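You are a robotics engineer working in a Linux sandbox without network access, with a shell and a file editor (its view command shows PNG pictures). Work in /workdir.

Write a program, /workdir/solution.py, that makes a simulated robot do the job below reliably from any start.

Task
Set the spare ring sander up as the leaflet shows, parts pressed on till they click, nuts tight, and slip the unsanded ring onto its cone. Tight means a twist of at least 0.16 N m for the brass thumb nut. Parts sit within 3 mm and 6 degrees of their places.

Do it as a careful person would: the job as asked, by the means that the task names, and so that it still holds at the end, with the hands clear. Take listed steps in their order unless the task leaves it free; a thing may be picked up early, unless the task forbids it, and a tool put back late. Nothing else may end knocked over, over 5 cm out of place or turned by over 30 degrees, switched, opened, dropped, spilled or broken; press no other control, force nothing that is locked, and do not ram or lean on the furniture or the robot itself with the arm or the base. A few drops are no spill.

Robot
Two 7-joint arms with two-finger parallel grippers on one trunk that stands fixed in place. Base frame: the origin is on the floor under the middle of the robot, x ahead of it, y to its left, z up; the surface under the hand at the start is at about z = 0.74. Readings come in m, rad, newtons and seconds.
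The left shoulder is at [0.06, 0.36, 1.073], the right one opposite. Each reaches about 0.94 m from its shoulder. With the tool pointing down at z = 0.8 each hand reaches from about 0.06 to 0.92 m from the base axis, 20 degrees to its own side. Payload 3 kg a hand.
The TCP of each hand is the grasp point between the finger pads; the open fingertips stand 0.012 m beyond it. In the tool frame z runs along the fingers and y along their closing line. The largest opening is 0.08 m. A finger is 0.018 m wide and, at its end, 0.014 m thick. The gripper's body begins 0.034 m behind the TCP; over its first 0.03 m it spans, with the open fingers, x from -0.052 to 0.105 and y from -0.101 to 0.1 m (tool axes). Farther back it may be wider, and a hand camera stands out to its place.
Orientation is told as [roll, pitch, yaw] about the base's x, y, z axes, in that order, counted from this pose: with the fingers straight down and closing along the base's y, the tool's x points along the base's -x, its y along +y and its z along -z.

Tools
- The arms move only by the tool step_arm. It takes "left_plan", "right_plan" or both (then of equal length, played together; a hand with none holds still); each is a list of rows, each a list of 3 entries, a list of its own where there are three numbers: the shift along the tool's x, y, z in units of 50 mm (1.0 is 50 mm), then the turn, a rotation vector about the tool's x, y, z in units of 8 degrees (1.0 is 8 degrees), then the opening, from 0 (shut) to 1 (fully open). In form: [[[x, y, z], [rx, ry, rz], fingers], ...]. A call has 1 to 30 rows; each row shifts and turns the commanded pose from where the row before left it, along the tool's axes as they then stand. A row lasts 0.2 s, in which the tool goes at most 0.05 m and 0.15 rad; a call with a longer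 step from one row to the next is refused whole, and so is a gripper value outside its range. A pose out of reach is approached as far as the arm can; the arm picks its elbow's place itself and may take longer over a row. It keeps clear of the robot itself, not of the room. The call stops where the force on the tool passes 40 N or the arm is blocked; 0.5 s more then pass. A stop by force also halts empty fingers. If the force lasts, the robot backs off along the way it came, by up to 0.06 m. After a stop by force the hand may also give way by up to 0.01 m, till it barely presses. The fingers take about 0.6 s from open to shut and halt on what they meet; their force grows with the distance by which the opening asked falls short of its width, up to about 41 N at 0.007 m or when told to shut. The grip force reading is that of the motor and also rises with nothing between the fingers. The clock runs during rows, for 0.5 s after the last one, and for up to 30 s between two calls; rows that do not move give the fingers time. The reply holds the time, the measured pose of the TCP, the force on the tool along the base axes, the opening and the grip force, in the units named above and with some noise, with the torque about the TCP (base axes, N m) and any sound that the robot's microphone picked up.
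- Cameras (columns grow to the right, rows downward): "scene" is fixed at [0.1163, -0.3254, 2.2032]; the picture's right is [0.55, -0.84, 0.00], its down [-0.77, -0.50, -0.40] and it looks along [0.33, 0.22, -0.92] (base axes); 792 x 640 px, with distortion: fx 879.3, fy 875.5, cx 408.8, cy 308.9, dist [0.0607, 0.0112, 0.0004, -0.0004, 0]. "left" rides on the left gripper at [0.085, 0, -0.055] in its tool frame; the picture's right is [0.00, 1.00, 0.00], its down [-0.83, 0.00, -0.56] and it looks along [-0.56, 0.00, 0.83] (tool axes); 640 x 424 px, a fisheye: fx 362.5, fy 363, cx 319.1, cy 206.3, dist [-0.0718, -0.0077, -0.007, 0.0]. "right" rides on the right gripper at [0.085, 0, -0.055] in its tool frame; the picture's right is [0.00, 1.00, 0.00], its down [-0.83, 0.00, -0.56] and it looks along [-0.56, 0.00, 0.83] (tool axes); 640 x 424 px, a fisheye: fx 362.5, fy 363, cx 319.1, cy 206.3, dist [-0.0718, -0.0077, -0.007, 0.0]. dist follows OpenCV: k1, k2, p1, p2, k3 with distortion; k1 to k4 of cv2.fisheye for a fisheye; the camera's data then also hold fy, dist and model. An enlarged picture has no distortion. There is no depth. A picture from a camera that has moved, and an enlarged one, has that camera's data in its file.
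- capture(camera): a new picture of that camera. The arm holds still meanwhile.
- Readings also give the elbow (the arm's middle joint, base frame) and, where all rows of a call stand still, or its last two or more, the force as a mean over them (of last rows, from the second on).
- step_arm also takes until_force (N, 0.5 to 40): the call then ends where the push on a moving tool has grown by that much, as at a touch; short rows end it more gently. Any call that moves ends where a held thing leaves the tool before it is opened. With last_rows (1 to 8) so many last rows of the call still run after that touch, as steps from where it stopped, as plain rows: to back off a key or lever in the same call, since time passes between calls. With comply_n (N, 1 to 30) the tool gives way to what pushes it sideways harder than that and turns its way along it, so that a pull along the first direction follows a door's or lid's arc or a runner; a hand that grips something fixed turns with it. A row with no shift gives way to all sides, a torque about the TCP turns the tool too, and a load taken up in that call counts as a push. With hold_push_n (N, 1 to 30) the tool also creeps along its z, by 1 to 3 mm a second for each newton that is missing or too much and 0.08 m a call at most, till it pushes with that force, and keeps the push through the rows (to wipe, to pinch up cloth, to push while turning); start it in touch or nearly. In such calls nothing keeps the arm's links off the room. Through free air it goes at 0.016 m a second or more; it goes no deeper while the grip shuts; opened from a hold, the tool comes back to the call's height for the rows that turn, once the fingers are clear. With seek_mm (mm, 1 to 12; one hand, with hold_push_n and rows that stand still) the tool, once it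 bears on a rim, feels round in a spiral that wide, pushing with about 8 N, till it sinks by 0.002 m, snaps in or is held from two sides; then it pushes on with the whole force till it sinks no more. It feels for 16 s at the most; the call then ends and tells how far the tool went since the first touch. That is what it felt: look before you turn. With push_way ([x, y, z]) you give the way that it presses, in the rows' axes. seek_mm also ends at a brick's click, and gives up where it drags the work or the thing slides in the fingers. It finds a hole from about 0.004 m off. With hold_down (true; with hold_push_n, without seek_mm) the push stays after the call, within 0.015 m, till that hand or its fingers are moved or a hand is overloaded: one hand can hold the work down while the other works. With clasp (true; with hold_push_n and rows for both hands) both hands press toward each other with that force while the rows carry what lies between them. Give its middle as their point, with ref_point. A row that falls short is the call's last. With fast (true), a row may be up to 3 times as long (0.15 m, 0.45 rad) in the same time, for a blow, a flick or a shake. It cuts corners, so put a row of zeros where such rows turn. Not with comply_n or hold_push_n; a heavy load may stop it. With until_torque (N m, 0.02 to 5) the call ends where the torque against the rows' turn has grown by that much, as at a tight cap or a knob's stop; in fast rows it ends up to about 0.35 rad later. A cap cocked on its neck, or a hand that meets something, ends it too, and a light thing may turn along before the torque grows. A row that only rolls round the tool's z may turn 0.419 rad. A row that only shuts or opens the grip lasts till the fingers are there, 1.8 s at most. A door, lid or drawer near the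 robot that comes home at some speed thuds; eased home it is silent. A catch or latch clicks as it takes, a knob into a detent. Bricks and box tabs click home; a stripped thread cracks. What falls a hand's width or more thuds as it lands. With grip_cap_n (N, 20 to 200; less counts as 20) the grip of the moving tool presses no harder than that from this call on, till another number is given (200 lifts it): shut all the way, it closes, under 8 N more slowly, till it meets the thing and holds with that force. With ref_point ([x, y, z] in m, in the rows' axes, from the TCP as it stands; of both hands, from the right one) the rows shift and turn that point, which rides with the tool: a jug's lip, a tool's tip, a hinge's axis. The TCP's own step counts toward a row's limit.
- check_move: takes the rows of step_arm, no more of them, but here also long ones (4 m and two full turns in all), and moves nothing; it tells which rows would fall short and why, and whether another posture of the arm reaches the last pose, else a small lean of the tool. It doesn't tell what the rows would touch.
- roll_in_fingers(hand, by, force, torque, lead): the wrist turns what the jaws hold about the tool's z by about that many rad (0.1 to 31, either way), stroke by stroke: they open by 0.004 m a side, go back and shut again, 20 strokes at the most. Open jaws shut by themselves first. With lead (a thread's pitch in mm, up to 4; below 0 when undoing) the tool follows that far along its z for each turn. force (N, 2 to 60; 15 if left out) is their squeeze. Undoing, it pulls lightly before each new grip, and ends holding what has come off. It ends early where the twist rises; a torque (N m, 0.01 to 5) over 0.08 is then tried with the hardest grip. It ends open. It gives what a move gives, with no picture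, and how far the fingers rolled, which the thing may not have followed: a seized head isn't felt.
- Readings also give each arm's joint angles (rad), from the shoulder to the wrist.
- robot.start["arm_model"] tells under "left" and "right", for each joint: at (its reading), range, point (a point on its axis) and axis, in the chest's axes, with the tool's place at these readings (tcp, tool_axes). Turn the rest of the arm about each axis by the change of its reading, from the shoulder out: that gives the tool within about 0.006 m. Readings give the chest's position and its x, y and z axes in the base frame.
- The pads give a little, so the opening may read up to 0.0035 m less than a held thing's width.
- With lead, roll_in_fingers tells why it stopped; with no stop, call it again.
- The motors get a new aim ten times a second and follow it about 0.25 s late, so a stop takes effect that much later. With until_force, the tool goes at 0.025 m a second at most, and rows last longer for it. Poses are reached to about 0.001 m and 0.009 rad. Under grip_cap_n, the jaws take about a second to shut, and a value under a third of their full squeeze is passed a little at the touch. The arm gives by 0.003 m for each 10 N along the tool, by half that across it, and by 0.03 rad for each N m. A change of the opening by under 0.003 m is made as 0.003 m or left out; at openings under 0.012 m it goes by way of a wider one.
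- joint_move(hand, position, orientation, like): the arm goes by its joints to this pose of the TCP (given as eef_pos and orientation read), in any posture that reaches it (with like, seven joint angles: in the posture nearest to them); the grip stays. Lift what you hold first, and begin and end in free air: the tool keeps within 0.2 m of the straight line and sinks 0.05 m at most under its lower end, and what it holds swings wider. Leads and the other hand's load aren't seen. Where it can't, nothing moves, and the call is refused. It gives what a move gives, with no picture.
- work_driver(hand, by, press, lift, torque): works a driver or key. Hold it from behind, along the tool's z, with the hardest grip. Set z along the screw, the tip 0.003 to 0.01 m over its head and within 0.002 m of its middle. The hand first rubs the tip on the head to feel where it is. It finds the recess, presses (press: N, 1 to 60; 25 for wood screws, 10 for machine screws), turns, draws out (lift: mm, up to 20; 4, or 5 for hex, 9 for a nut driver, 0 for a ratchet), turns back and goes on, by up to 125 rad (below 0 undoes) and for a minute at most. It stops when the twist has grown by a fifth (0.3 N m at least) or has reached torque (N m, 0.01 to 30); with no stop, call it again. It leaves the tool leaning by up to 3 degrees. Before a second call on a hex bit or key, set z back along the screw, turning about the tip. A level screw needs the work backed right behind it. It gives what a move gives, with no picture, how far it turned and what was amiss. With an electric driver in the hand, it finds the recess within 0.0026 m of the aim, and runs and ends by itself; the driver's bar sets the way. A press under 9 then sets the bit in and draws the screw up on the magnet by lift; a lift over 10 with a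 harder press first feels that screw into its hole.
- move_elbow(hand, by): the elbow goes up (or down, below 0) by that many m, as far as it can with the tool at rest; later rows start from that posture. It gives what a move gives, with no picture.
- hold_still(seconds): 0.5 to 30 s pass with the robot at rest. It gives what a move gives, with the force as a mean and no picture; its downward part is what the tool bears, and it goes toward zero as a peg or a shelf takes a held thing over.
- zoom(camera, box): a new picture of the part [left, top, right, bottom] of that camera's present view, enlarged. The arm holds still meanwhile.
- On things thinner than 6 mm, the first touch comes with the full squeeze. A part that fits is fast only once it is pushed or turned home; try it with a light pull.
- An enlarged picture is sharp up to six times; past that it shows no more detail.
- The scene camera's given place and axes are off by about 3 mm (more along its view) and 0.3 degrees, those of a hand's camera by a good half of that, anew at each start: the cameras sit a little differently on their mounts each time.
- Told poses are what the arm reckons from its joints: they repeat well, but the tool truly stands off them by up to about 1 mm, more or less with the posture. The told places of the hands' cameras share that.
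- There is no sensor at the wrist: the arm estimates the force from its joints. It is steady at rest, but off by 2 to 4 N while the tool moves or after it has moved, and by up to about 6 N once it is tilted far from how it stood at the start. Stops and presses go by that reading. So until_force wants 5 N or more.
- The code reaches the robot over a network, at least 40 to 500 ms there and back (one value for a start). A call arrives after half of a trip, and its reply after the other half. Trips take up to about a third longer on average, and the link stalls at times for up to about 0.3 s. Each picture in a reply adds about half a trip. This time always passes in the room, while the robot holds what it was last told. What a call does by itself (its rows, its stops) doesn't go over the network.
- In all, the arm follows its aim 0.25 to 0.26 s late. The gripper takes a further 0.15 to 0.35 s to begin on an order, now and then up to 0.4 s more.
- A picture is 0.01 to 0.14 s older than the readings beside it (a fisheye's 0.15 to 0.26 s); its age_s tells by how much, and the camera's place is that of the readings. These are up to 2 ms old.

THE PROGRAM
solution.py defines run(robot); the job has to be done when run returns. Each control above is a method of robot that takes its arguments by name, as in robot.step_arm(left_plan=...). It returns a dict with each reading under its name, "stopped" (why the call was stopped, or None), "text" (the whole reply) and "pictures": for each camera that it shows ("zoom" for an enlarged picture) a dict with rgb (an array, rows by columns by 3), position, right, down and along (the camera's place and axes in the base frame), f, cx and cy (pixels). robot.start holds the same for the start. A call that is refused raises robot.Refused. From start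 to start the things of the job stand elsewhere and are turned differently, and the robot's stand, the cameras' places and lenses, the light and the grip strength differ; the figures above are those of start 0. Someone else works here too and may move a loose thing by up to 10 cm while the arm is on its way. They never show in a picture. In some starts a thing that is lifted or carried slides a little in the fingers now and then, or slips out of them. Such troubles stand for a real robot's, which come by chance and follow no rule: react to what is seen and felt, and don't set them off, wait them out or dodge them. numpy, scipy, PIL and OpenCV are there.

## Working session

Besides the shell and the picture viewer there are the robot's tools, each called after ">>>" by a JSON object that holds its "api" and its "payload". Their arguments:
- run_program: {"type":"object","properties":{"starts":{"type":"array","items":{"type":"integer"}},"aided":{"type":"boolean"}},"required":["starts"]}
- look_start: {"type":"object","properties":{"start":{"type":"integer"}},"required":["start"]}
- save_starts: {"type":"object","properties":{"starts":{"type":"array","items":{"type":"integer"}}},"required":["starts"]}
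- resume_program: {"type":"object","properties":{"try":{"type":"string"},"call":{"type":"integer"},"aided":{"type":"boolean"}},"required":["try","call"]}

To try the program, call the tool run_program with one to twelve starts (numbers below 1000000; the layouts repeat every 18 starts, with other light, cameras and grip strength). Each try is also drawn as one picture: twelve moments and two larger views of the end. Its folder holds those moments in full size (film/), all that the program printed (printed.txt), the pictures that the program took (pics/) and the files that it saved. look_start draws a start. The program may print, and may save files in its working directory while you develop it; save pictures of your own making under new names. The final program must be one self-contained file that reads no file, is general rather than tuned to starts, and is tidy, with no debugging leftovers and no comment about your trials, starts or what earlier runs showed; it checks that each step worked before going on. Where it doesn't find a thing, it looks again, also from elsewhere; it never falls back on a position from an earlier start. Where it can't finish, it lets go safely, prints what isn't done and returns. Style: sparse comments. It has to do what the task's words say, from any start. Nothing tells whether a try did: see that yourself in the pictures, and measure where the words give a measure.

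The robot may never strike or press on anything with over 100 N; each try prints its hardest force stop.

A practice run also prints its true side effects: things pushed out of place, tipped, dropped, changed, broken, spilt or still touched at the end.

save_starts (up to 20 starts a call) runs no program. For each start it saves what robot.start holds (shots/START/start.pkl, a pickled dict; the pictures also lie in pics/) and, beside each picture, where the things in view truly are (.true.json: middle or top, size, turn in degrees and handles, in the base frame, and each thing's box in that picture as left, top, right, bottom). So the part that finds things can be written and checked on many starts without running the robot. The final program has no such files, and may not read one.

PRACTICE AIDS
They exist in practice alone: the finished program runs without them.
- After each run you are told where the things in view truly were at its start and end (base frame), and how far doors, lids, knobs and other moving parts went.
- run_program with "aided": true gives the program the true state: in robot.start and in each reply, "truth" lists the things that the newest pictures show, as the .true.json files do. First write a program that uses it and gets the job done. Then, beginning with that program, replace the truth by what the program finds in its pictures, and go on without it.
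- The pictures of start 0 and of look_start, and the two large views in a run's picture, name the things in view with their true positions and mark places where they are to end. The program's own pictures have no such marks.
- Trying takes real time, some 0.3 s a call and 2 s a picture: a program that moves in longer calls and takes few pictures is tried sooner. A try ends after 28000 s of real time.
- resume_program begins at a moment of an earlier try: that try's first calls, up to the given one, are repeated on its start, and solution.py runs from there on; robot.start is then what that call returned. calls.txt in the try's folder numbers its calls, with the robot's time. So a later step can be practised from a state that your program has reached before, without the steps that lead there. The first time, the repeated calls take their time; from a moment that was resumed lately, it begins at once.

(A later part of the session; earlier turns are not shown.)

>>> {"api": "run_program", "payload": {"starts": [66,67,68,69,70,71,72,73,74,75,76,77]}}

```text
start 66: the program ran to its end; ended at 1286 s after 412 calls; force stops 0; side effects: none; picture: runs/029_start66/film.png
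truly, at the start (base frame, m): blue dust pan middle [0.75, -0.517, 0.758], turned 130.0 degrees; unsanded ring middle [0.612, -0.38, 0.759], turned 90.0 degrees; steel flange middle [0.612, 0.12, 0.765], turned -90.0 degrees; emery drum middle [0.612, 0.305, 0.774], turned -90.0 degrees; hard felt wheel middle [0.612, 0.18, 0.772], turned -90.0 degrees; steel flange middle [0.612, 0.245, 0.765], turned -90.0 degrees; capacitor cover middle [0.73, 0.256, 0.761], turned -89.0 degrees; steel taper middle [0.612, -0.077, 0.76], turned -118.0 degrees; sandpaper cone middle [0.612, -0.23, 0.761], turned 90.0 degrees; brass clamp ring middle [0.612, -0.325, 0.762], turned -180.0 degrees; black locking collar middle [0.612, 0.055, 0.761], turned 0.0 degrees; black capacitor middle [0.699, 0.349, 0.753], turned -14.0 degrees; brass thumb nut middle [0.805, 0.193, 0.748], turned 32.0 degrees; brass thumb nut middle [0.525, 0.346, 0.748], turned -123.0 degrees
truly, at the end (base frame, m): blue dust pan middle [0.787, -0.194, 0.758], turned -90.0 degrees; unsanded ring middle [0.787, -0.175, 0.828], turned -55.0 degrees; steel flange middle [0.787, 0.16, 0.828], turned -180.0 degrees; emery drum middle [0.787, 0.131, 0.828], turned -180.0 degrees; hard felt wheel middle [0.787, 0.148, 0.828], turned -180.0 degrees; steel flange middle [0.787, 0.116, 0.828], turned -180.0 degrees; capacitor cover middle [0.787, 0.001, 0.923], turned -91.0 degrees; steel taper middle [0.787, -0.166, 0.828], turned 163.0 degrees; sandpaper cone middle [0.787, -0.189, 0.828], turned 176.0 degrees; brass clamp ring middle [0.787, -0.156, 0.828], turned 139.0 degrees; black locking collar middle [0.787, 0.174, 0.828], turned -180.0 degrees; black capacitor middle [0.787, 0.0, 0.919], turned 91.0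 degrees; brass thumb nut middle [0.787, 0.037, 0.952], turned 150.0 degrees; brass thumb nut middle [0.787, -0.037, 0.952], turned 92.0 degrees
The sander is set up and the ring is on its cone.

start 67: the program ran to its end; ended at 1572 s after 465 calls; force stops 0; side effects: none; picture: runs/029_start67/film.png
truly, at the start (base frame, m): blue dust pan middle [0.727, -0.54, 0.758], turned -100.0 degrees; unsanded ring middle [0.562, -0.43, 0.759], turned 90.0 degrees; steel flange middle [0.562, 0.07, 0.765], turned -90.0 degrees; emery drum middle [0.562, 0.255, 0.774], turned -90.0 degrees; hard felt wheel middle [0.562, 0.13, 0.772], turned -90.0 degrees; steel flange middle [0.562, 0.195, 0.765], turned -90.0 degrees; capacitor cover middle [0.848, 0.163, 0.761], turned 14.0 degrees; steel taper middle [0.562, -0.127, 0.76], turned -118.0 degrees; sandpaper cone middle [0.562, -0.28, 0.761], turned 90.0 degrees; brass clamp ring middle [0.562, -0.375, 0.762], turned -180.0 degrees; black locking collar middle [0.562, 0.005, 0.761], turned 0.0 degrees; black capacitor middle [0.822, 0.244, 0.753], turned 38.0 degrees; brass thumb nut middle [0.841, 0.328, 0.748], turned 74.0 degrees; brass thumb nut middle [0.707, 0.076, 0.748], turned -70.0 degrees
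truly, at the end (base frame, m): blue dust pan middle [0.736, -0.245, 0.758], turned -90.0 degrees; unsanded ring middle [0.737, -0.226, 0.828], turned 130.0 degrees; emery drum middle [0.737, 0.081, 0.828], turned 0.0 degrees; hard felt wheel middle [0.737, 0.098, 0.828], turned 0.0 degrees; steel flange middle [0.737, 0.066, 0.827], turned -180.0 degrees; capacitor cover middle [0.736, -0.05, 0.923], turned -90.0 degrees; steel taper middle [0.737, -0.216, 0.828], turned 179.0 degrees; sandpaper cone middle [0.737, -0.239, 0.828], turned 4.0 degrees; brass clamp ring middle [0.737, -0.206, 0.828], turned 61.0 degrees; black locking collar middle [0.737, 0.124, 0.828], turned 0.0 degrees; brass thumb nut middle [0.737, -0.087, 0.952], turned -75.0 degrees; brass thumb nut middle [0.737, -0.013, 0.952], turned 65.0 degrees; large plain band middle [0.552, 0.524, 0.745], turned -50.0 degrees; medium plain band middle [0.554, 0.593, 0.745], turned -46.0 degrees; largest beaded band middle [0.554, 0.666, 0.747], turned -111.0 degrees
capacitor: it slipped out of the fingers
capacitor: it slipped out of the fingers
thumb nut: it slipped out of the fingers
The sander is set up and the ring is on its cone.

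start 68: the program ran to its end; ended at 2236 s after 553 calls; force stops 0; side effects: none; picture: runs/029_start68/film.png
truly, at the start (base frame, m): blue dust pan middle [0.659, -0.504, 0.758], turned 65.0 degrees; unsanded ring middle [0.562, -0.38, 0.759], turned 90.0 degrees; steel flange middle [0.562, 0.12, 0.765], turned -90.0 degrees; emery drum middle [0.562, 0.305, 0.774], turned -90.0 degrees; hard felt wheel middle [0.562, 0.18, 0.772], turned -90.0 degrees; steel flange middle [0.562, 0.245, 0.765], turned -90.0 degrees; capacitor cover middle [0.905, 0.148, 0.761], turned 108.0 degrees; steel taper middle [0.562, -0.077, 0.76], turned -118.0 degrees; sandpaper cone middle [0.562, -0.23, 0.761], turned 90.0 degrees; brass clamp ring middle [0.562, -0.325, 0.762], turned -180.0 degrees; black locking collar middle [0.562, 0.055, 0.761], turned 0.0 degrees; black capacitor middle [0.751, 0.342, 0.753], turned -118.0 degrees; brass thumb nut middle [0.781, 0.214, 0.748], turned -68.0 degrees; brass thumb nut middle [0.381, 0.192, 0.748], turned 71.0 degrees
truly, at the end (base frame, m): blue dust pan middle [0.738, -0.196, 0.758], turned 90.0 degrees; unsanded ring middle [0.737, -0.176, 0.828], turned 164.0 degrees; steel flange middle [0.737, 0.16, 0.828], turned 0.0 degrees; emery drum middle [0.737, 0.131, 0.828], turned 0.0 degrees; hard felt wheel middle [0.737, 0.148, 0.828], turned 0.0 degrees; steel flange middle [0.737, 0.116, 0.827], turned -180.0 degrees; capacitor cover middle [0.737, 0.001, 0.923], turned 90.0 degrees; steel taper middle [0.737, -0.166, 0.828], turned 180.0 degrees; sandpaper cone middle [0.737, -0.189, 0.828], turned 168.0 degrees; brass clamp ring middle [0.737, -0.156, 0.828], turned 176.0 degrees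; black locking collar middle [0.737, 0.174, 0.828], turned 0.0 degrees; brass thumb nut middle [0.737, 0.037, 0.952], turned -81.0 degrees; brass thumb nut middle [0.737, -0.037, 0.952], turned -76.0 degrees; large plain band middle [0.552, 0.574, 0.745], turned -50.0 degrees; medium plain band middle [0.554, 0.643, 0.745], turned -46.0 degrees
thumb nut: it slipped out of the fingers
The sander is set up and the ring is on its cone.

start 69: the program ran to its end; ended at 2387 s after 541 calls; force stops 0; side effects: none; picture: runs/029_start69/film.png
truly, at the start (base frame, m): blue dust pan middle [0.734, -0.508, 0.758], turned -80.0 degrees; unsanded ring middle [0.562, -0.38, 0.759], turned 90.0 degrees; steel flange middle [0.562, 0.12, 0.765], turned -90.0 degrees; emery drum middle [0.562, 0.305, 0.774], turned -90.0 degrees; hard felt wheel middle [0.562, 0.18, 0.772], turned -90.0 degrees; steel flange middle [0.562, 0.245, 0.765], turned -90.0 degrees; capacitor cover middle [0.754, 0.335, 0.761], turned -68.0 degrees; steel taper middle [0.562, -0.077, 0.76], turned -118.0 degrees; sandpaper cone middle [0.562, -0.23, 0.761], turned 90.0 degrees; brass clamp ring middle [0.562, -0.325, 0.762], turned -180.0 degrees; black locking collar middle [0.562, 0.055, 0.761], turned 0.0 degrees; black capacitor middle [0.508, 0.436, 0.753], turned -15.0 degrees; brass thumb nut middle [0.787, 0.201, 0.748], turned -81.0 degrees; brass thumb nut middle [0.843, 0.118, 0.748], turned 133.0 degrees
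truly, at the end (base frame, m): blue dust pan middle [0.737, -0.196, 0.758], turned -90.0 degrees; unsanded ring middle [0.737, -0.176, 0.827], turned 98.0 degrees; steel flange middle [0.737, 0.162, 0.828], turned -180.0 degrees; emery drum middle [0.737, 0.131, 0.828], turned 0.0 degrees; hard felt wheel middle [0.737, 0.148, 0.828], turned 180.0 degrees; steel flange middle [0.737, 0.116, 0.828], turned 180.0 degrees; capacitor cover middle [0.738, 0.001, 0.923], turned -90.0 degrees; steel taper middle [0.737, -0.166, 0.828], turned 0.0 degrees; sandpaper cone middle [0.737, -0.189, 0.828], turned 74.0 degrees; brass clamp ring middle [0.737, -0.156, 0.828], turned 1.0 degrees; black locking collar middle [0.737, 0.174, 0.828], turned -180.0 degrees; brass thumb nut middle [0.737, 0.037, 0.952], turned -87.0 degrees; brass thumb nut middle [0.737, -0.037, 0.952], turned -30.0 degrees; large plain band middle [0.552, 0.574, 0.745], turned -50.0 degrees; medium plain band middle [0.554, 0.643, 0.745], turned -46.0 degrees
capacitor cover: it slipped out of the fingers
thumb nut: the fingers did not close on it
The sander is set up and the ring is on its cone.

start 70: the program ran to its end; ended at 1389 s after 478 calls; force stops 0; side effects: none; picture: runs/029_start70/film.png
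truly, at the start (base frame, m): blue dust pan middle [0.712, -0.455, 0.758], turned 137.0 degrees; unsanded ring middle [0.562, -0.43, 0.759], turned 90.0 degrees; steel flange middle [0.562, 0.07, 0.765], turned -90.0 degrees; emery drum middle [0.562, 0.255, 0.774], turned -90.0 degrees; hard felt wheel middle [0.562, 0.13, 0.772], turned -90.0 degrees; steel flange middle [0.562, 0.195, 0.765], turned -90.0 degrees; capacitor cover middle [0.867, 0.352, 0.761], turned 45.0 degrees; steel taper middle [0.562, -0.127, 0.76], turned -118.0 degrees; sandpaper cone middle [0.562, -0.28, 0.761], turned 90.0 degrees; brass clamp ring middle [0.562, -0.375, 0.762], turned -180.0 degrees; black locking collar middle [0.562, 0.005, 0.761], turned 0.0 degrees; black capacitor middle [0.499, 0.364, 0.753], turned 119.0 degrees; brass thumb nut middle [0.635, 0.055, 0.748], turned 125.0 degrees; brass thumb nut middle [0.613, 0.406, 0.748], turned 163.0 degrees
truly, at the end (base frame, m): blue dust pan middle [0.737, -0.246, 0.758], turned -90.0 degrees; unsanded ring middle [0.737, -0.226, 0.827], turned 101.0 degrees; emery drum middle [0.737, 0.081, 0.828], turned -180.0 degrees; hard felt wheel middle [0.737, 0.098, 0.828], turned -180.0 degrees; capacitor cover middle [0.738, -0.049, 0.923], turned -90.0 degrees; steel taper middle [0.737, -0.216, 0.828], turned 177.0 degrees; sandpaper cone middle [0.737, -0.239, 0.828], turned 171.0 degrees; brass clamp ring middle [0.737, -0.206, 0.828], turned 33.0 degrees; black locking collar middle [0.737, 0.124, 0.828], turned 0.0 degrees; brass thumb nut middle [0.737, -0.087, 0.952], turned 118.0 degrees; brass thumb nut middle [0.737, -0.013, 0.952], turned -82.0 degrees; large plain band middle [0.552, 0.524, 0.745], turned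 -50.0 degrees; medium plain band middle [0.554, 0.593, 0.745], turned -46.0 degrees; largest beaded band middle [0.554, 0.666, 0.747], turned -111.0 degrees
capacitor: the dust pan was not found
capacitor: it slipped out of the fingers
thumb nut: the left arm fell short
The sander is set up and the ring is on its cone.

start 71: the program ran to its end; ended at 1323 s after 391 calls; force stops 0; side effects: none; picture: runs/029_start71/film.png
truly, at the start (base frame, m): blue dust pan middle [0.696, -0.405, 0.758], turned -92.0 degrees; unsanded ring middle [0.562, -0.43, 0.759], turned 90.0 degrees; steel flange middle [0.562, 0.07, 0.765], turned -90.0 degrees; emery drum middle [0.562, 0.255, 0.774], turned -90.0 degrees; hard felt wheel middle [0.562, 0.13, 0.772], turned -90.0 degrees; steel flange middle [0.562, 0.195, 0.765], turned -90.0 degrees; capacitor cover middle [0.717, 0.289, 0.761], turned -156.0 degrees; steel taper middle [0.562, -0.127, 0.76], turned -118.0 degrees; sandpaper cone middle [0.562, -0.28, 0.761], turned 90.0 degrees; brass clamp ring middle [0.562, -0.375, 0.762], turned -180.0 degrees; black locking collar middle [0.562, 0.005, 0.761], turned 0.0 degrees; black capacitor middle [0.432, 0.169, 0.753], turned -113.0 degrees; brass thumb nut middle [0.487, 0.107, 0.748], turned 178.0 degrees; brass thumb nut middle [0.804, 0.103, 0.748], turned 124.0 degrees
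truly, at the end (base frame, m): blue dust pan middle [0.736, -0.246, 0.758], turned -90.0 degrees; unsanded ring middle [0.737, -0.226, 0.828], turned 25.0 degrees; steel flange middle [0.737, 0.11, 0.828], turned 0.0 degrees; emery drum middle [0.737, 0.081, 0.828], turned 180.0 degrees; hard felt wheel middle [0.737, 0.098, 0.828], turned 0.0 degrees; steel flange middle [0.737, 0.066, 0.828], turned 180.0 degrees; capacitor cover middle [0.736, -0.05, 0.923], turned -90.0 degrees; steel taper middle [0.737, -0.216, 0.828], turned 150.0 degrees; sandpaper cone middle [0.737, -0.239, 0.828], turned 3.0 degrees; brass clamp ring middle [0.737, -0.206, 0.828], turned 7.0 degrees; black locking collar middle [0.737, 0.124, 0.828], turned 180.0 degrees; black capacitor middle [0.737, -0.05, 0.918], turned 91.0 degrees; brass thumb nut middle [0.737, -0.087, 0.952], turned -27.0 degrees; brass thumb nut middle [0.737, -0.013, 0.952], turned 126.0 degrees; large plain band middle [0.552, 0.524, 0.745], turned -50.0 degrees; medium plain band middle [0.554, 0.593, 0.745], turned -46.0 degrees
The sander is set up and the ring is on its cone.

start 72: the program ran to its end; ended at 1241 s after 387 calls; force stops 0; side effects: none; picture: runs/029_start72/film.png
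truly, at the start (base frame, m): blue dust pan middle [0.694, -0.441, 0.758], turned -9.0 degrees; unsanded ring middle [0.562, -0.33, 0.759], turned 90.0 degrees; steel flange middle [0.562, 0.17, 0.765], turned -90.0 degrees; emery drum middle [0.562, 0.355, 0.774], turned -90.0 degrees; hard felt wheel middle [0.562, 0.23, 0.772], turned -90.0 degrees; steel flange middle [0.562, 0.295, 0.765], turned -90.0 degrees; capacitor cover middle [0.793, 0.224, 0.761], turned 61.0 degrees; steel taper middle [0.562, -0.027, 0.76], turned -118.0 degrees; sandpaper cone middle [0.562, -0.18, 0.761], turned 90.0 degrees; brass clamp ring middle [0.562, -0.275, 0.762], turned -180.0 degrees; black locking collar middle [0.562, 0.105, 0.761], turned 0.0 degrees; black capacitor middle [0.82, 0.389, 0.753], turned -22.0 degrees; brass thumb nut middle [0.723, 0.422, 0.748], turned 116.0 degrees; brass thumb nut middle [0.367, 0.169, 0.748], turned 14.0 degrees; leaflet middle [0.94, -0.25, 0.873], turned -87.0 degrees
truly, at the end (base frame, m): blue dust pan middle [0.737, -0.145, 0.758], turned 90.0 degrees; unsanded ring middle [0.737, -0.125, 0.828], turned -157.0 degrees; steel flange middle [0.737, 0.21, 0.828], turned -180.0 degrees; emery drum middle [0.737, 0.181, 0.828], turned -180.0 degrees; hard felt wheel middle [0.737, 0.198, 0.828], turned -180.0 degrees; steel flange middle [0.737, 0.166, 0.828], turned -180.0 degrees; capacitor cover middle [0.737, 0.051, 0.923], turned 90.0 degrees; steel taper middle [0.737, -0.116, 0.828], turned 96.0 degrees; sandpaper cone middle [0.737, -0.139, 0.828], turned 179.0 degrees; brass clamp ring middle [0.737, -0.106, 0.828], turned 58.0 degrees; black locking collar middle [0.737, 0.224, 0.828], turned 0.0 degrees; black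 capacitor middle [0.737, 0.051, 0.919], turned 90.0 degrees; brass thumb nut middle [0.737, 0.087, 0.952], turned -42.0 degrees; brass thumb nut middle [0.737, 0.013, 0.952], turned -143.0 degrees; large plain band middle [0.552, 0.624, 0.745], turned -50.0 degrees
The sander is set up and the ring is on its cone.

start 73: the program ran to its end; ended at 1152 s after 411 calls; force stops 0; side effects: none; picture: runs/029_start73/film.png
truly, at the start (base frame, m): blue dust pan middle [0.734, -0.635, 0.758], turned 124.0 degrees; unsanded ring middle [0.562, -0.63, 0.759], turned 90.0 degrees; steel flange middle [0.562, -0.13, 0.765], turned -90.0 degrees; emery drum middle [0.562, 0.055, 0.774], turned -90.0 degrees; hard felt wheel middle [0.562, -0.07, 0.772], turned -90.0 degrees; steel flange middle [0.562, -0.005, 0.765], turned -90.0 degrees; capacitor cover middle [0.83, -0.084, 0.761], turned 24.0 degrees; steel taper middle [0.562, -0.327, 0.76], turned -118.0 degrees; sandpaper cone middle [0.562, -0.48, 0.761], turned 90.0 degrees; brass clamp ring middle [0.562, -0.575, 0.762], turned -180.0 degrees; black locking collar middle [0.562, -0.195, 0.761], turned 0.0 degrees; black capacitor middle [0.867, 0.204, 0.753], turned 113.0 degrees; brass thumb nut middle [0.847, 0.033, 0.748], turned 73.0 degrees; brass thumb nut middle [0.414, -0.279, 0.748], turned 17.0 degrees
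truly, at the end (base frame, m): blue dust pan middle [0.738, -0.445, 0.758], turned 90.0 degrees; unsanded ring middle [0.737, -0.426, 0.828], turned 90.0 degrees; steel flange middle [0.737, -0.09, 0.827], turned -180.0 degrees; emery drum middle [0.737, -0.119, 0.827], turned 180.0 degrees; hard felt wheel middle [0.737, -0.102, 0.827], turned 180.0 degrees; steel flange middle [0.737, -0.134, 0.828], turned 0.0 degrees; capacitor cover middle [0.737, -0.25, 0.923], turned -90.0 degrees; steel taper middle [0.737, -0.416, 0.828], turned 3.0 degrees; sandpaper cone middle [0.737, -0.439, 0.828], turned 175.0 degrees; brass clamp ring middle [0.737, -0.406, 0.828], turned 23.0 degrees; black locking collar middle [0.737, -0.076, 0.828], turned -180.0 degrees; black capacitor middle [0.737, -0.25, 0.919], turned 90.0 degrees; brass thumb nut middle [0.737, -0.213, 0.952], turned 44.0 degrees; brass thumb nut middle [0.737, -0.287, 0.952], turned -52.0 degrees; largest beaded band middle [0.554, 0.466, 0.747], turned -111.0 degrees
The sander is set up and the ring is on its cone.

start 74: the program ran to its end; ended at 1815 s after 576 calls; force stops 0; side effects: none; picture: runs/029_start74/film.png
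truly, at the start (base frame, m): blue dust pan middle [0.769, -0.367, 0.758], turned 77.0 degrees; unsanded ring middle [0.612, -0.28, 0.759], turned 90.0 degrees; steel flange middle [0.612, 0.22, 0.765], turned -90.0 degrees; emery drum middle [0.612, 0.405, 0.774], turned -90.0 degrees; hard felt wheel middle [0.612, 0.28, 0.772], turned -90.0 degrees; steel flange middle [0.612, 0.345, 0.765], turned -90.0 degrees; capacitor cover middle [0.458, 0.301, 0.761], turned 73.0 degrees; steel taper middle [0.612, 0.023, 0.76], turned -118.0 degrees; sandpaper cone middle [0.612, -0.13, 0.761], turned 90.0 degrees; brass clamp ring middle [0.612, -0.225, 0.762], turned -180.0 degrees; black locking collar middle [0.612, 0.155, 0.761], turned 0.0 degrees; brass thumb nut middle [0.722, 0.212, 0.748], turned -177.0 degrees; brass thumb nut middle [0.648, 0.493, 0.748], turned 1.0 degrees
truly, at the end (base frame, m): blue dust pan middle [0.788, -0.095, 0.758], turned 90.0 degrees; unsanded ring middle [0.787, -0.076, 0.828], turned 60.0 degrees; steel flange middle [0.787, 0.26, 0.828], turned 0.0 degrees; emery drum middle [0.787, 0.231, 0.828], turned 0.0 degrees; hard felt wheel middle [0.787, 0.248, 0.828], turned 0.0 degrees; steel flange middle [0.787, 0.216, 0.827], turned -180.0 degrees; capacitor cover middle [0.787, 0.099, 0.923], turned 90.0 degrees; steel taper middle [0.787, -0.066, 0.828], turned 0.0 degrees; sandpaper cone middle [0.787, -0.089, 0.828], turned 177.0 degrees; brass clamp ring middle [0.787, -0.056, 0.828], turned 6.0 degrees; black locking collar middle [0.787, 0.274, 0.828], turned 0.0 degrees; brass thumb nut middle [0.787, 0.063, 0.952], turned 79.0 degrees; brass thumb nut middle [0.787, 0.137, 0.952], turned -160.0 degrees
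capacitor: the hand cannot get at it
The sander is set up and the ring is on its cone.

start 75: the program ran to its end; ended at 1295 s after 400 calls; force stops 0; side effects: none; picture: runs/029_start75/film.png
truly, at the start (base frame, m): blue dust pan middle [0.747, -0.48, 0.758], turned -98.0 degrees; unsanded ring middle [0.612, -0.43, 0.759], turned 90.0 degrees; steel flange middle [0.612, 0.07, 0.765], turned -90.0 degrees; emery drum middle [0.612, 0.255, 0.774], turned -90.0 degrees; hard felt wheel middle [0.612, 0.13, 0.772], turned -90.0 degrees; steel flange middle [0.612, 0.195, 0.765], turned -90.0 degrees; capacitor cover middle [0.638, 0.372, 0.761], turned 38.0 degrees; steel taper middle [0.612, -0.127, 0.76], turned -118.0 degrees; sandpaper cone middle [0.612, -0.28, 0.761], turned 90.0 degrees; brass clamp ring middle [0.612, -0.375, 0.762], turned -180.0 degrees; black locking collar middle [0.612, 0.005, 0.761], turned 0.0 degrees; black capacitor middle [0.695, 0.138, 0.753], turned -176.0 degrees; brass thumb nut middle [0.917, 0.167, 0.748], turned 8.0 degrees; brass thumb nut middle [0.485, 0.186, 0.748], turned 68.0 degrees
truly, at the end (base frame, m): blue dust pan middle [0.786, -0.245, 0.758], turned -90.0 degrees; unsanded ring middle [0.787, -0.226, 0.828], turned 87.0 degrees; steel flange middle [0.787, 0.11, 0.828], turned 0.0 degrees; emery drum middle [0.787, 0.081, 0.828], turned 0.0 degrees; hard felt wheel middle [0.787, 0.098, 0.828], turned 0.0 degrees; steel flange middle [0.787, 0.066, 0.827], turned -180.0 degrees; capacitor cover middle [0.788, -0.049, 0.923], turned 90.0 degrees; steel taper middle [0.787, -0.216, 0.828], turned 5.0 degrees; sandpaper cone middle [0.787, -0.239, 0.828], turned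 7.0 degrees; brass clamp ring middle [0.787, -0.206, 0.828], turned 122.0 degrees; black locking collar middle [0.787, 0.124, 0.828], turned -180.0 degrees; black capacitor middle [0.787, -0.05, 0.918], turned 91.0 degrees; brass thumb nut middle [0.787, -0.013, 0.952], turned 58.0 degrees; brass thumb nut middle [0.787, -0.087, 0.952], turned 54.0 degrees
The sander is set up and the ring is on its cone.

start 76: the program ran to its end; ended at 1243 s after 410 calls; force stops 0; side effects: none; picture: runs/029_start76/film.png
truly, at the start (base frame, m): blue dust pan middle [0.757, -0.391, 0.758], turned -5.0 degrees; unsanded ring middle [0.612, -0.43, 0.759], turned 90.0 degrees; steel flange middle [0.612, 0.07, 0.765], turned -90.0 degrees; emery drum middle [0.612, 0.255, 0.774], turned -90.0 degrees; hard felt wheel middle [0.612, 0.13, 0.772], turned -90.0 degrees; steel flange middle [0.612, 0.195, 0.765], turned -90.0 degrees; capacitor cover middle [0.811, 0.309, 0.761], turned -33.0 degrees; steel taper middle [0.612, -0.127, 0.76], turned -118.0 degrees; sandpaper cone middle [0.612, -0.28, 0.761], turned 90.0 degrees; brass clamp ring middle [0.612, -0.375, 0.762], turned -180.0 degrees; black locking collar middle [0.612, 0.005, 0.761], turned 0.0 degrees; black capacitor middle [0.6, 0.387, 0.753], turned 138.0 degrees; brass thumb nut middle [0.907, 0.151, 0.748], turned 106.0 degrees; brass thumb nut middle [0.767, 0.174, 0.748], turned 157.0 degrees
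truly, at the end (base frame, m): blue dust pan middle [0.787, -0.246, 0.758], turned 90.0 degrees; unsanded ring middle [0.787, -0.226, 0.828], turned 112.0 degrees; steel flange middle [0.787, 0.11, 0.828], turned -180.0 degrees; emery drum middle [0.787, 0.081, 0.828], turned -180.0 degrees; hard felt wheel middle [0.787, 0.098, 0.828], turned -180.0 degrees; steel flange middle [0.787, 0.066, 0.828], turned -180.0 degrees; capacitor cover middle [0.786, -0.05, 0.923], turned -90.0 degrees; steel taper middle [0.787, -0.216, 0.828], turned 157.0 degrees; sandpaper cone middle [0.787, -0.239, 0.828], turned 178.0 degrees; brass clamp ring middle [0.787, -0.206, 0.828], turned 178.0 degrees; black locking collar middle [0.787, 0.124, 0.828], turned 180.0 degrees; black capacitor middle [0.787, -0.05, 0.918], turned 91.0 degrees; brass thumb nut middle [0.787, -0.087, 0.952], turned 97.0 degrees; brass thumb nut middle [0.787, -0.013, 0.952], turned -93.0 degrees
The sander is set up and the ring is on its cone.

start 77: the program ran to its end; ended at 1283 s after 471 calls; force stops 0; side effects: none; picture: runs/029_start77/film.png
truly, at the start (base frame, m): blue dust pan middle [0.626, -0.516, 0.758], turned -54.0 degrees; unsanded ring middle [0.562, -0.38, 0.759], turned 90.0 degrees; steel flange middle [0.562, 0.12, 0.765], turned -90.0 degrees; emery drum middle [0.562, 0.305, 0.774], turned -90.0 degrees; hard felt wheel middle [0.562, 0.18, 0.772], turned -90.0 degrees; steel flange middle [0.562, 0.245, 0.765], turned -90.0 degrees; capacitor cover middle [0.79, 0.275, 0.761], turned 60.0 degrees; steel taper middle [0.562, -0.077, 0.76], turned -118.0 degrees; sandpaper cone middle [0.562, -0.23, 0.761], turned 90.0 degrees; brass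 clamp ring middle [0.562, -0.325, 0.762], turned -180.0 degrees; black locking collar middle [0.562, 0.055, 0.761], turned 0.0 degrees; black capacitor middle [0.773, 0.436, 0.753], turned -154.0 degrees; brass thumb nut middle [0.634, 0.275, 0.748], turned 13.0 degrees; brass thumb nut middle [0.693, 0.329, 0.748], turned 163.0 degrees
truly, at the end (base frame, m): blue dust pan middle [0.738, -0.194, 0.758], turned 90.0 degrees; unsanded ring middle [0.737, -0.176, 0.828], turned 32.0 degrees; steel flange middle [0.737, 0.16, 0.828], turned 0.0 degrees; emery drum middle [0.737, 0.131, 0.828], turned -180.0 degrees; hard felt wheel middle [0.737, 0.148, 0.828], turned -180.0 degrees; capacitor cover middle [0.738, 0.001, 0.923], turned 90.0 degrees; steel taper middle [0.737, -0.166, 0.828], turned 180.0 degrees; sandpaper cone middle [0.737, -0.189, 0.828], turned 176.0 degrees; brass clamp ring middle [0.737, -0.156, 0.828], turned 157.0 degrees; black locking collar middle [0.737, 0.174, 0.828], turned -180.0 degrees; brass thumb nut middle [0.737, 0.037, 0.952], turned -103.0 degrees; brass thumb nut middle [0.737, -0.037, 0.952], turned -107.0 degrees; large plain band middle [0.552, 0.574, 0.745], turned -50.0 degrees
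capacitor: it slipped out of the fingers
thumb nut: it slipped out of the fingers
The sander is set up and the ring is on its cone.
```

```bash
cd /workdir/dev; export OMP_NUM_THREADS=1 OPENBLAS_NUM_THREADS=1; python sm.py 029 2>&1 | cut -c1-220; cat sm.py | head -20
```

```text
66 capac 0.1T cover 2.4 nut -7.7 flang 0.2 drum -0.4 wheel -0.1 colla -0.7T pan -0.8 taper 1.5T cone -0.4T* clamp 0.7T ring 0.2 | nuts 2 snaps 5 pops 0 thuds 0
67 capac -0.8T* cover 0.6 nut -6.8 flang 0.1 drum -0.1 wheel 0.4 colla 0.0T pan -0.5 taper 1.2T cone 0.5T* clamp 1.2T* ring -0.9 | nuts 2 snaps 5 pops 0 thuds 0
68 capac -2.2T cover -0.8 nut -6.7 flang 0.1 drum 0.6 wheel 0.5 colla -0.2T pan -0.3 taper 0.4T cone -0.0T* clamp -0.6T ring -1.2 | nuts 2 snaps 5 pops 0 thuds 0
69 capac -0.8T cover 2.5 nut -7.1 flang 1.6 drum -0.1 wheel 0.9 colla -0.2T pan -0.1 taper 1.4T cone -0.2T* clamp 1.2T* ring 0.7 | nuts 2 snaps 5 pops 0 thuds 0
70 capac -0.2T cover 1.1 nut -8.1 flang 0.5 drum -0.0 wheel 0.7 colla -0.0T pan -1.1 taper 0.4T cone 0.0T* clamp -0.2T ring -0.1 | nuts 2 snaps 5 pops 0 thuds 0
71 capac -1.7T cover -0.3 nut -7.0 flang 0.4 drum 0.4 wheel 0.4 colla 0.1T pan -0.5 taper 1.5T cone 0.1T* clamp 0.6T ring -0.4 | nuts 2 snaps 5 pops 0 thuds 0
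72 capac -1.5T cover 2.2 nut -7.3 flang -0.2 drum 0.3 wheel 0.3 colla -0.3T pan -1.1 taper 1.7T cone -0.0T* clamp 0.7T ring -0.6 | nuts 2 snaps 5 pops 0 thuds 0
73 capac -0.8T cover -0.1 nut -7.4 flang -0.2 drum 0.9 wheel 0.5 colla -0.3T pan 2.3 taper 1.3T cone 1.0T* clamp -0.2T ring -1.2 | nuts 2 snaps 5 pops 0 thuds 0
74 capac -1.1T cover -0.7 nut -7.2 flang 0.1 drum 0.1 wheel 0.1 colla -0.5T pan -0.7 taper 1.5T cone 0.9T* clamp 1.0T ring -0.3 | nuts 2 snaps 5 pops 0 thuds 0
75 capac -1.6T cover -0.5 nut -6.6 flang 0.6 drum 0.4 wheel 0.9 colla 0.2T pan -1.2 taper 1.4T cone 0.6T* clamp 1.2T ring 0.0 | nuts 2 snaps 5 pops 0 thuds 0
76 capac -1.1T cover -0.2 nut -6.1 flang -0.0 drum 0.5 wheel 0.2 colla -0.2T pan -0.8 taper 1.7T cone 0.6T* clamp 1.1T* ring -0.1 | nuts 2 snaps 5 pops 0 thuds 0
77 capac -1.8T cover -0.1 nut -7.2 flang 0.4 drum 0.4 wheel 0.9 colla -0.1T pan -0.2 taper 1.4T cone 0.3T* clamp 0.6T ring -0.4 | nuts 2 snaps 5 pops 0 thuds 1
"""sm.py RUNPREFIX: per start, last proud/fast of each click part, nut torque stops"""
import sys,glob,re
for d in sorted(glob.glob(f'/workdir/runs/{sys.argv[1]}_*'),key=lambda d:int(d.split('start')[1])):
    out={}; cur=None; n=0; snaps=0; pops=0; thuds=0; presses={}
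    for l in open(d+'/log.txt'):
        m=re.match(r'\d+ == carry (.*?) (left|right)',l)
        if m: cur=m[1].split()[-1] if 'clamp' not in m[1] else 'clamp'
        if '== press' in l: presses[cur]=presses.get(cur,0)+1
        m=re.match(r'\d+ proud (\S+) fast (\w+)',l)
        if m: out[cur]=(float(m[1]),m[2][0])
        n+='rolled the twist' in l
        if 'HEARD' in l: snaps+=l.count('snap'); pops+=l.count('pop'); thuds+=l.count('thud')
    print(d.split('start')[1],' '.join(f"{k[:5]} {v[0]:.1f}{v[1] if k in ('capacitor','collar','taper','cone') or k=='clamp' else ''}{'*'*presses.get(k,0)}" for k,v in out.items()),'| nuts',n,'snaps',snaps,'pops',pops,'thuds',thuds)
```

```bash
cd /workdir/runs; for s in 67 68 69 70 74 77; do echo "--$s"; grep -E "==|TROUBLE|identify" 029_start$s/log.txt | awk '/== tighten/{exit} {print}' | cut -c1-118 | sed 's/identify \[[^]]*\]/id/' | tail -n +9; done
```

```text
--67
126 == find thumb nut
139 id share 0.89 [840.7 328.9 747.2] up [0.00 0.00 1.00]
146 == carry capacitor left 38/0 > 180/-0 False 0.00
161 TROUBLE capacitor it slipped out of the fingers
161 == find capacitor
170 id share 0.86 [799.9 248.8 759.3] up [0.00 -1.00 -0.00]
181 == carry capacitor left -123/40 > -90/-50 True 2.87
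202 TROUBLE capacitor it slipped out of the fingers
202 == find capacitor
208 id share 0.94 [798.0 251.0 759.4] up [-0.00 1.00 -0.00]
217 == carry capacitor left -124/40 > -90/-50 True 4.27
267 == press left 0/0
286 == carry capacitor cover left -166/20 > 90/20 True 2.01
344 == carry thumb nut right 146/45 > -75/45 True 2.62
--68
122 id share 0.92 [781.5 213.8 748.4] up [-0.00 -0.00 1.00]
122 == find thumb nut
134 id share 0.90 [381.1 191.9 748.0] up [-0.00 0.00 1.00]
142 == carry capacitor left -118/0 > -150/-0 False 0.00
170 == carry capacitor left -60/-30 > 90/50 False 1.98
197 == carry capacitor left -180/5 > -90/5 True 0.10
214 == carry capacitor left 179/5 > -90/5 True 0.23
257 == rake capacitor cover left 90/35
300 == find capacitor cover
311 id share 0.87 [805.9 144.3 760.7] up [0.00 -0.00 1.00]
335 == find capacitor cover
346 id share 0.87 [745.6 141.9 761.1] up [-0.00 -0.00 1.00]
370 == find capacitor cover
382 id share 0.86 [685.7 131.6 761.4] up [-0.00 -0.00 1.00]
435 == find capacitor cover
445 id share 0.91 [650.7 185.8 762.1] up [-0.00 0.00 1.00]
465 == carry capacitor cover left -58/0 > -90/-0 True 0.00
494 == carry thumb nut left 0/0 > -0/-0 True 0.00
--69
98 == find thumb nut
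115 id share 0.94 [841.8 117.4 747.0] up [-0.03 -0.01 1.00]
124 == carry capacitor left -105/50 > -150/-30 False 2.79
153 == carry capacitor left -60/20 > 90/20 True 1.49
213 == carry capacitor cover left -68/-0 > -90/-0 True 0.00
238 TROUBLE capacitor cover it slipped out of the fingers
238 == find capacitor cover
246 id share 0.93 [728.4 305.8 760.8] up [-0.00 -0.00 1.00]
246 == carry capacitor cover left -48/-20 > -90/-20 True 1.45
286 == carry thumb nut left -111/-5 > -150/-5 True 0.03
307 TROUBLE thumb nut the fingers did not close on it
307 == find thumb nut
315 id share 0.90 [729.0 138.7 746.9] up [-0.00 0.00 1.00]
315 == rake thumb nut left 90/35
358 == find thumb nut
369 id share 0.86 [685.3 126.1 748.1] up [-0.00 -0.00 1.00]
391 == carry thumb nut right 165/35 > 135/35 True 1.97
--70
199 == find thumb nut
210 id share 0.93 [612.2 407.1 748.6] up [-0.00 0.00 1.00]
210 == find thumb nut
224 id share 0.80 [636.0 55.8 748.0] up [-0.14 -0.06 0.99]
232 == carry capacitor left 29/45 > -150/-35 False 2.10
262 == carry capacitor left -60/25 > 90/25 True 1.79
292 TROUBLE capacitor it slipped out of the fingers
292 == find capacitor
298 id share 0.95 [418.5 399.3 753.0] up [1.00 -0.00 -0.00]
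305 == carry capacitor right 36/-30 > -60/50 False 2.48
343 == carry capacitor right -150/15 > 90/15 True 0.65
406 == carry capacitor cover left 45/-10 > -90/-10 True 0.59
454 == carry thumb nut left 90/5 > -150/5 True 0.02
--74
342 id share 0.28 [635.7 632.7 763.6] up [1.00 -0.00 -0.00]
353 id share 0.91 [458.9 300.4 760.8] up [0.00 0.00 1.00]
353 == find thumb nut
370 id share 0.87 [649.7 492.8 747.3] up [-0.00 0.00 1.00]
370 == find thumb nut
390 id share 0.93 [723.4 211.3 747.5] up [-0.00 -0.00 1.00]
401 TROUBLE capacitor the hand cannot get at it
401 == find capacitor
437 id share 0.81 [880.3 145.0 752.3] up [-1.00 -0.00 -0.00]
449 == rake capacitor left 90/35
499 == find capacitor
510 id share 0.76 [875.0 151.9 752.3] up [1.00 0.00 -0.00]
536 == find capacitor
551 id share 0.89 [860.8 211.2 752.3] up [-1.00 0.00 0.00]
580 == find capacitor
592 id share 0.86 [790.4 238.5 752.3] up [1.00 0.00 0.00]
620 == find capacitor
627 id share 0.87 [735.8 235.4 752.4] up [1.00 0.00 -0.00]
653 == find capacitor
662 id share 0.85 [715.5 298.1 753.0] up [-1.00 -0.00 0.00]
699 == carry capacitor left 13/10 > 0/10 False 0.12
731 == carry capacitor left -0/50 > -150/-30 False 1.94
762 == carry capacitor left -60/20 > 90/20 True 1.13
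829 == carry capacitor cover left -107/-20 > -90/-20 True 0.37
871 == carry thumb nut left 15/0 > -150/-0 True 0.01
--77
103 == find thumb nut
114 id share 0.89 [694.3 330.1 747.7] up [0.00 -0.00 1.00]
122 == carry capacitor left -154/0 > -0/-0 False 0.00
150 == carry capacitor left -90/50 > 180/-30 False 2.67
176 == carry capacitor left 90/5 > -90/5 True 0.02
199 TROUBLE capacitor it slipped out of the fingers
199 == find capacitor
207 id share 0.91 [697.7 441.1 755.1] up [-0.00 -0.00 -1.00]
216 == carry capacitor left -89/-0 > -90/-0 True 1.40
258 == carry capacitor cover left -120/0 > -90/-0 True 0.00
286 == carry thumb nut left -51/0 > 0/-0 True 0.00
307 TROUBLE thumb nut it slipped out of the fingers
307 == find thumb nut
316 id share 0.89 [616.4 3.37 748.8] up [-0.69 0.17 0.71]
316 == rake thumb nut left 90/35
367 == find thumb nut
393 id share 0.86 [622.9 -54.9 749.3] up [0.00 -0.00 1.00]
420 == carry thumb nut left 30/-10 > -150/-10 True 0.55
```

```bash
cd /workdir/runs; f(){ grep -E "==|TROUBLE|identify" 029_start$1/log.txt | awk -v a=$2 -v b=$3 '$1>=a && $1<=b' | cut -c1-128; }; echo --70; f 70 0 199; f 70 454 900; echo --74; f 74 0 350; echo --68; f 68 494 1500; echo --69; f 69 391 1700
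```

```text
--70
51 == find dust pan
114 TROUBLE capacitor the dust pan was not found
114 == find capacitor
153 identify [860.8 471.4 762.7] share 0.39 [863.2 497.2 754.1] up [-1.00 0.00 -0.00]
175 identify [584.8 225.4 768.3] share 0.59 [585.2 252.5 760.9] up [0.06 0.99 0.08]
186 identify [494.8 363.4 758.5] share 0.94 [500.0 364.1 753.5] up [-1.00 0.00 0.00]
186 == find capacitor cover
199 identify [869.8 354.4 769.7] share 0.93 [867.1 352.9 761.1] up [-0.00 -0.00 1.00]
199 == find thumb nut
454 == carry thumb nut left 90/5 > -150/5 True 0.02
494 == tighten left 0
686 == carry thumb nut left -64/-1/-8 > -45/-5 True 0.52
718 TROUBLE thumb nut the left arm fell short
718 == tighten right 0
--74
63 == find dust pan
78 identify [766.5 -368.4 765.5] share 0.98 [768.7 -366.1 757.4] up [-0.00 -0.00 1.00]
78 == find capacitor
112 identify [895.5 606.6 762.7] share 0.37 [913.3 576.3 752.7] up [-1.00 0.00 0.00]
188 identify [865.5 120.6 768.3] share 0.64 [877.6 146.2 760.0] up [1.00 0.00 -0.00]
205 identify [895.5 153.6 768.3] share 0.81 [880.1 145.5 752.3] up [-1.00 0.00 0.00]
205 == find capacitor cover
229 identify [931.5 612.6 769.7] share 0.35 [949.7 647.8 762.7] up [1.00 -0.00 -0.00]
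342 identify [640.5 618.6 773.1] share 0.28 [635.7 632.7 763.6] up [1.00 -0.00 -0.00]
--68
494 == carry thumb nut left 0/0 > -0/-0 True 0.00
526 == tighten left 0
879 == tighten left 0
1263 == tighten left 0
1474 == carry thumb nut left -178/-15 > -75/-15 True 0.24
1496 TROUBLE thumb nut it slipped out of the fingers
1496 == find thumb nut
--69
391 == carry thumb nut right 165/35 > 135/35 True 1.97
434 == tighten right 0
783 == tighten right 0
1135 == tighten right 0
1483 == tighten right 0
1638 == rake thumb nut left 90/35
1693 == find thumb nut
```

```bash
cd /workdir/runs; awk '$1>=510 && $1<=1480' 029_start68/log.txt | grep -v "^[0-9]* approach left -\?0\.[0-9]* side.*False" | cut -c1-150; echo; awk '$1>=415 && $1<=1640' 029_start69/log.txt | grep -v "^[0-9]* approach left -\?0\.[0-9]* side.*False" | cut -c1-150; grep -m3 -n "rolled\|strokes" 029_start68/calls.log | cut -c1-600
```

```text
512 gripped 22.8 for 24.0
517 fit thumb nut [211] share 0.90 moved [-0.43 0.33 0.33] [0.13 -0.85 0.02 -0.00 0.00 -0.01] at [737.8 36.9 979.1] -0.31
523 fit thumb nut [215] share 0.90 moved [-0.55 0.67 0.11] [-0.13 -0.56 0.03 -0.00 0.00 -0.01] at [737.7 37.9 957.5] -0.32
523 in -1.00 clicks 0
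526 fit thumb nut [218] share 0.92 moved [-0.04 0.28 -0.68] [0.00 0.12 -0.00 -0.00 0.00 -0.00] at [737.3 37.4 957.7] -0.32
526 proud -0.68 fast False
526 == tighten left 0
594 rolled None [-0.51 -0.61 -3.66]
661 rolled None [-0.61 -0.31 -3.16]
730 rolled None [-0.51 -0.51 0.14]
803 rolled None [0.29 -0.41 0.34]
876 rolled None [-0.71 -0.51 1.04]
879 fit thumb nut [236] share 0.93 moved [-0.13 0.30 -3.26] [-0.20 0.56 0.00 0.00 -0.00 -0.00] at [737.2 37.7 951.1] -0.32
879 proud -7.27 fast False
879 == tighten left 0
950 rolled None [-0.11 -0.21 0.94]
1019 rolled None [-0.51 -1.11 -0.06]
1103 rolled None [-0.41 -0.61 0.04]
1179 rolled None [-0.71 -0.41 -0.66]
1261 rolled None [-0.11 -0.41 0.64]
1263 fit thumb nut [254] share 0.96 moved [-0.05 0.16 -2.83] [-0.08 -0.18 -0.00 0.00 -0.00 -0.00] at [737.2 37.9 951.5] -0.32
1263 proud -6.85 fast False
1263 == tighten left 0
1328 rolled None [0.54 -0.36 0.94]
1397 rolled None [-0.76 -0.16 0.14]
1472 STOPPED the twist at the wrist rose to the torque asked for
1472 rolled the twist at the wrist rose to the torque asked for [-0.16 -0.56 -0.06]
1474 fit thumb nut [266] share 0.95 moved [0.28 0.09 -2.99] [0.43 0.35 0.00 0.00 0.00 -0.00] at [737.4 37.9 951.4] -0.32
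1474 proud -7.00 fast True
1474 == carry thumb nut left -178/-15 > -75/-15 True 0.24

420 gripped 22.4 for 24.0
425 fit thumb nut [189] share 0.90 moved [-0.94 -0.41 0.48] [0.07 -0.34 0.28 -0.00 -0.00 -0.00] at [738.9 38.3 979.7] 134.6
431 fit thumb nut [193] share 0.91 moved [-0.17 -0.21 0.45] [0.02 -0.16 0.16 -0.00 -0.00 -0.00] at [737.9 37.3 957.5] 134.5
431 in -1.53 clicks 0
434 fit thumb nut [196] share 0.82 moved [-0.16 -0.46 -1.22] [0.07 0.11 0.00 -0.00 -0.00 0.00] at [737.9 37.5 957.9] 134.6
434 proud -1.22 fast False
434 == tighten right 0
503 rolled None [-0.73 -0.32 -3.66]
570 rolled None [-0.63 -0.52 -4.06]
639 rolled None [-0.63 -2.02 -1.66]
713 rolled None [-1.33 1.68 -0.56]
780 rolled None [-0.63 -0.22 -1.56]
783 fit thumb nut [214] share 0.97 moved [0.29 0.46 -2.93] [-0.21 0.10 -0.00 -0.00 0.00 -0.01] at [737.4 37.4 950.9] 134.6
783 proud -8.17 fast False
783 == tighten right 0
851 rolled None [0.20 -1.40 -1.66]
938 rolled None [-0.70 0.00 -1.76]
1002 rolled None [-0.40 -0.20 -1.76]
1066 rolled None [-0.30 0.90 -0.76]
1132 rolled None [-0.30 1.10 -0.16]
1135 fit thumb nut [232] share 0.97 moved [0.11 0.04 -3.00] [-0.00 0.05 -0.00 -0.00 0.00 -0.00] at [737.3 37.4 950.9] 134.6
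1135 proud -8.24 fast False
1135 == tighten right 0
1206 rolled None [-0.01 -0.04 -1.26]
1275 rolled None [-0.01 -0.74 -2.26]
1344 rolled None [-0.01 -0.04 -1.46]
1413 rolled None [-0.21 0.86 -0.56]
1481 rolled None [-0.01 -0.04 -1.46]
1483 fit thumb nut [250] share 0.96 moved [0.12 0.02 -2.57] [0.09 -0.20 -0.00 0.00 0.00 -0.00] at [737.2 37.5 951.3] 134.6
1483 proud -7.81 fast False
1483 == tighten right 0
1552 rolled None [0.98 -0.41 -1.26]
1636 STOPPED the twist at the wrist rose to the torque asked for
1636 rolled the twist at the wrist rose to the torque asked for [0.18 -0.51 -1.66]
1638 fit thumb nut [259] share 0.95 moved [-0.35 0.12 -3.53] [0.11 -0.10 -0.00 0.00 0.00 -0.00] at [737.4 37.2 950.3] 134.5
1638 proud -8.77 fast True
1638 == rake thumb nut left 90/35
293:594 221 l [736.8 36.8 958.7] -88/0 F [-1.60 0.60 0.10] op 35.7 q [0.29 0.77 0.23 1.23 -0.18 1.16 -1.00] room 1.85 elbow [-11.1 -21.8 2.10] W 896 [fingers rolled: 16.005 strokes: 7]
296:661 224 l [736.7 37.1 959.2] -88/1 F [-3.50 0.50 0.20] op 37.5 q [0.29 0.78 0.24 1.21 -0.18 1.19 -1.00] room 1.82 elbow [-11.5 -22.4 2.18] W 946 [fingers rolled: 16.005 strokes: 7]
299:730 227 l [736.8 36.9 962.5] -87/1 F [-0.90 -1.50 -0.50] op 36.3 q [0.29 0.78 0.24 1.21 -0.19 1.19 -0.99] room 1.82 elbow [-11.3 -22.0 2.39] W 1005 [fingers rolled: 16.005 strokes: 7]
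```

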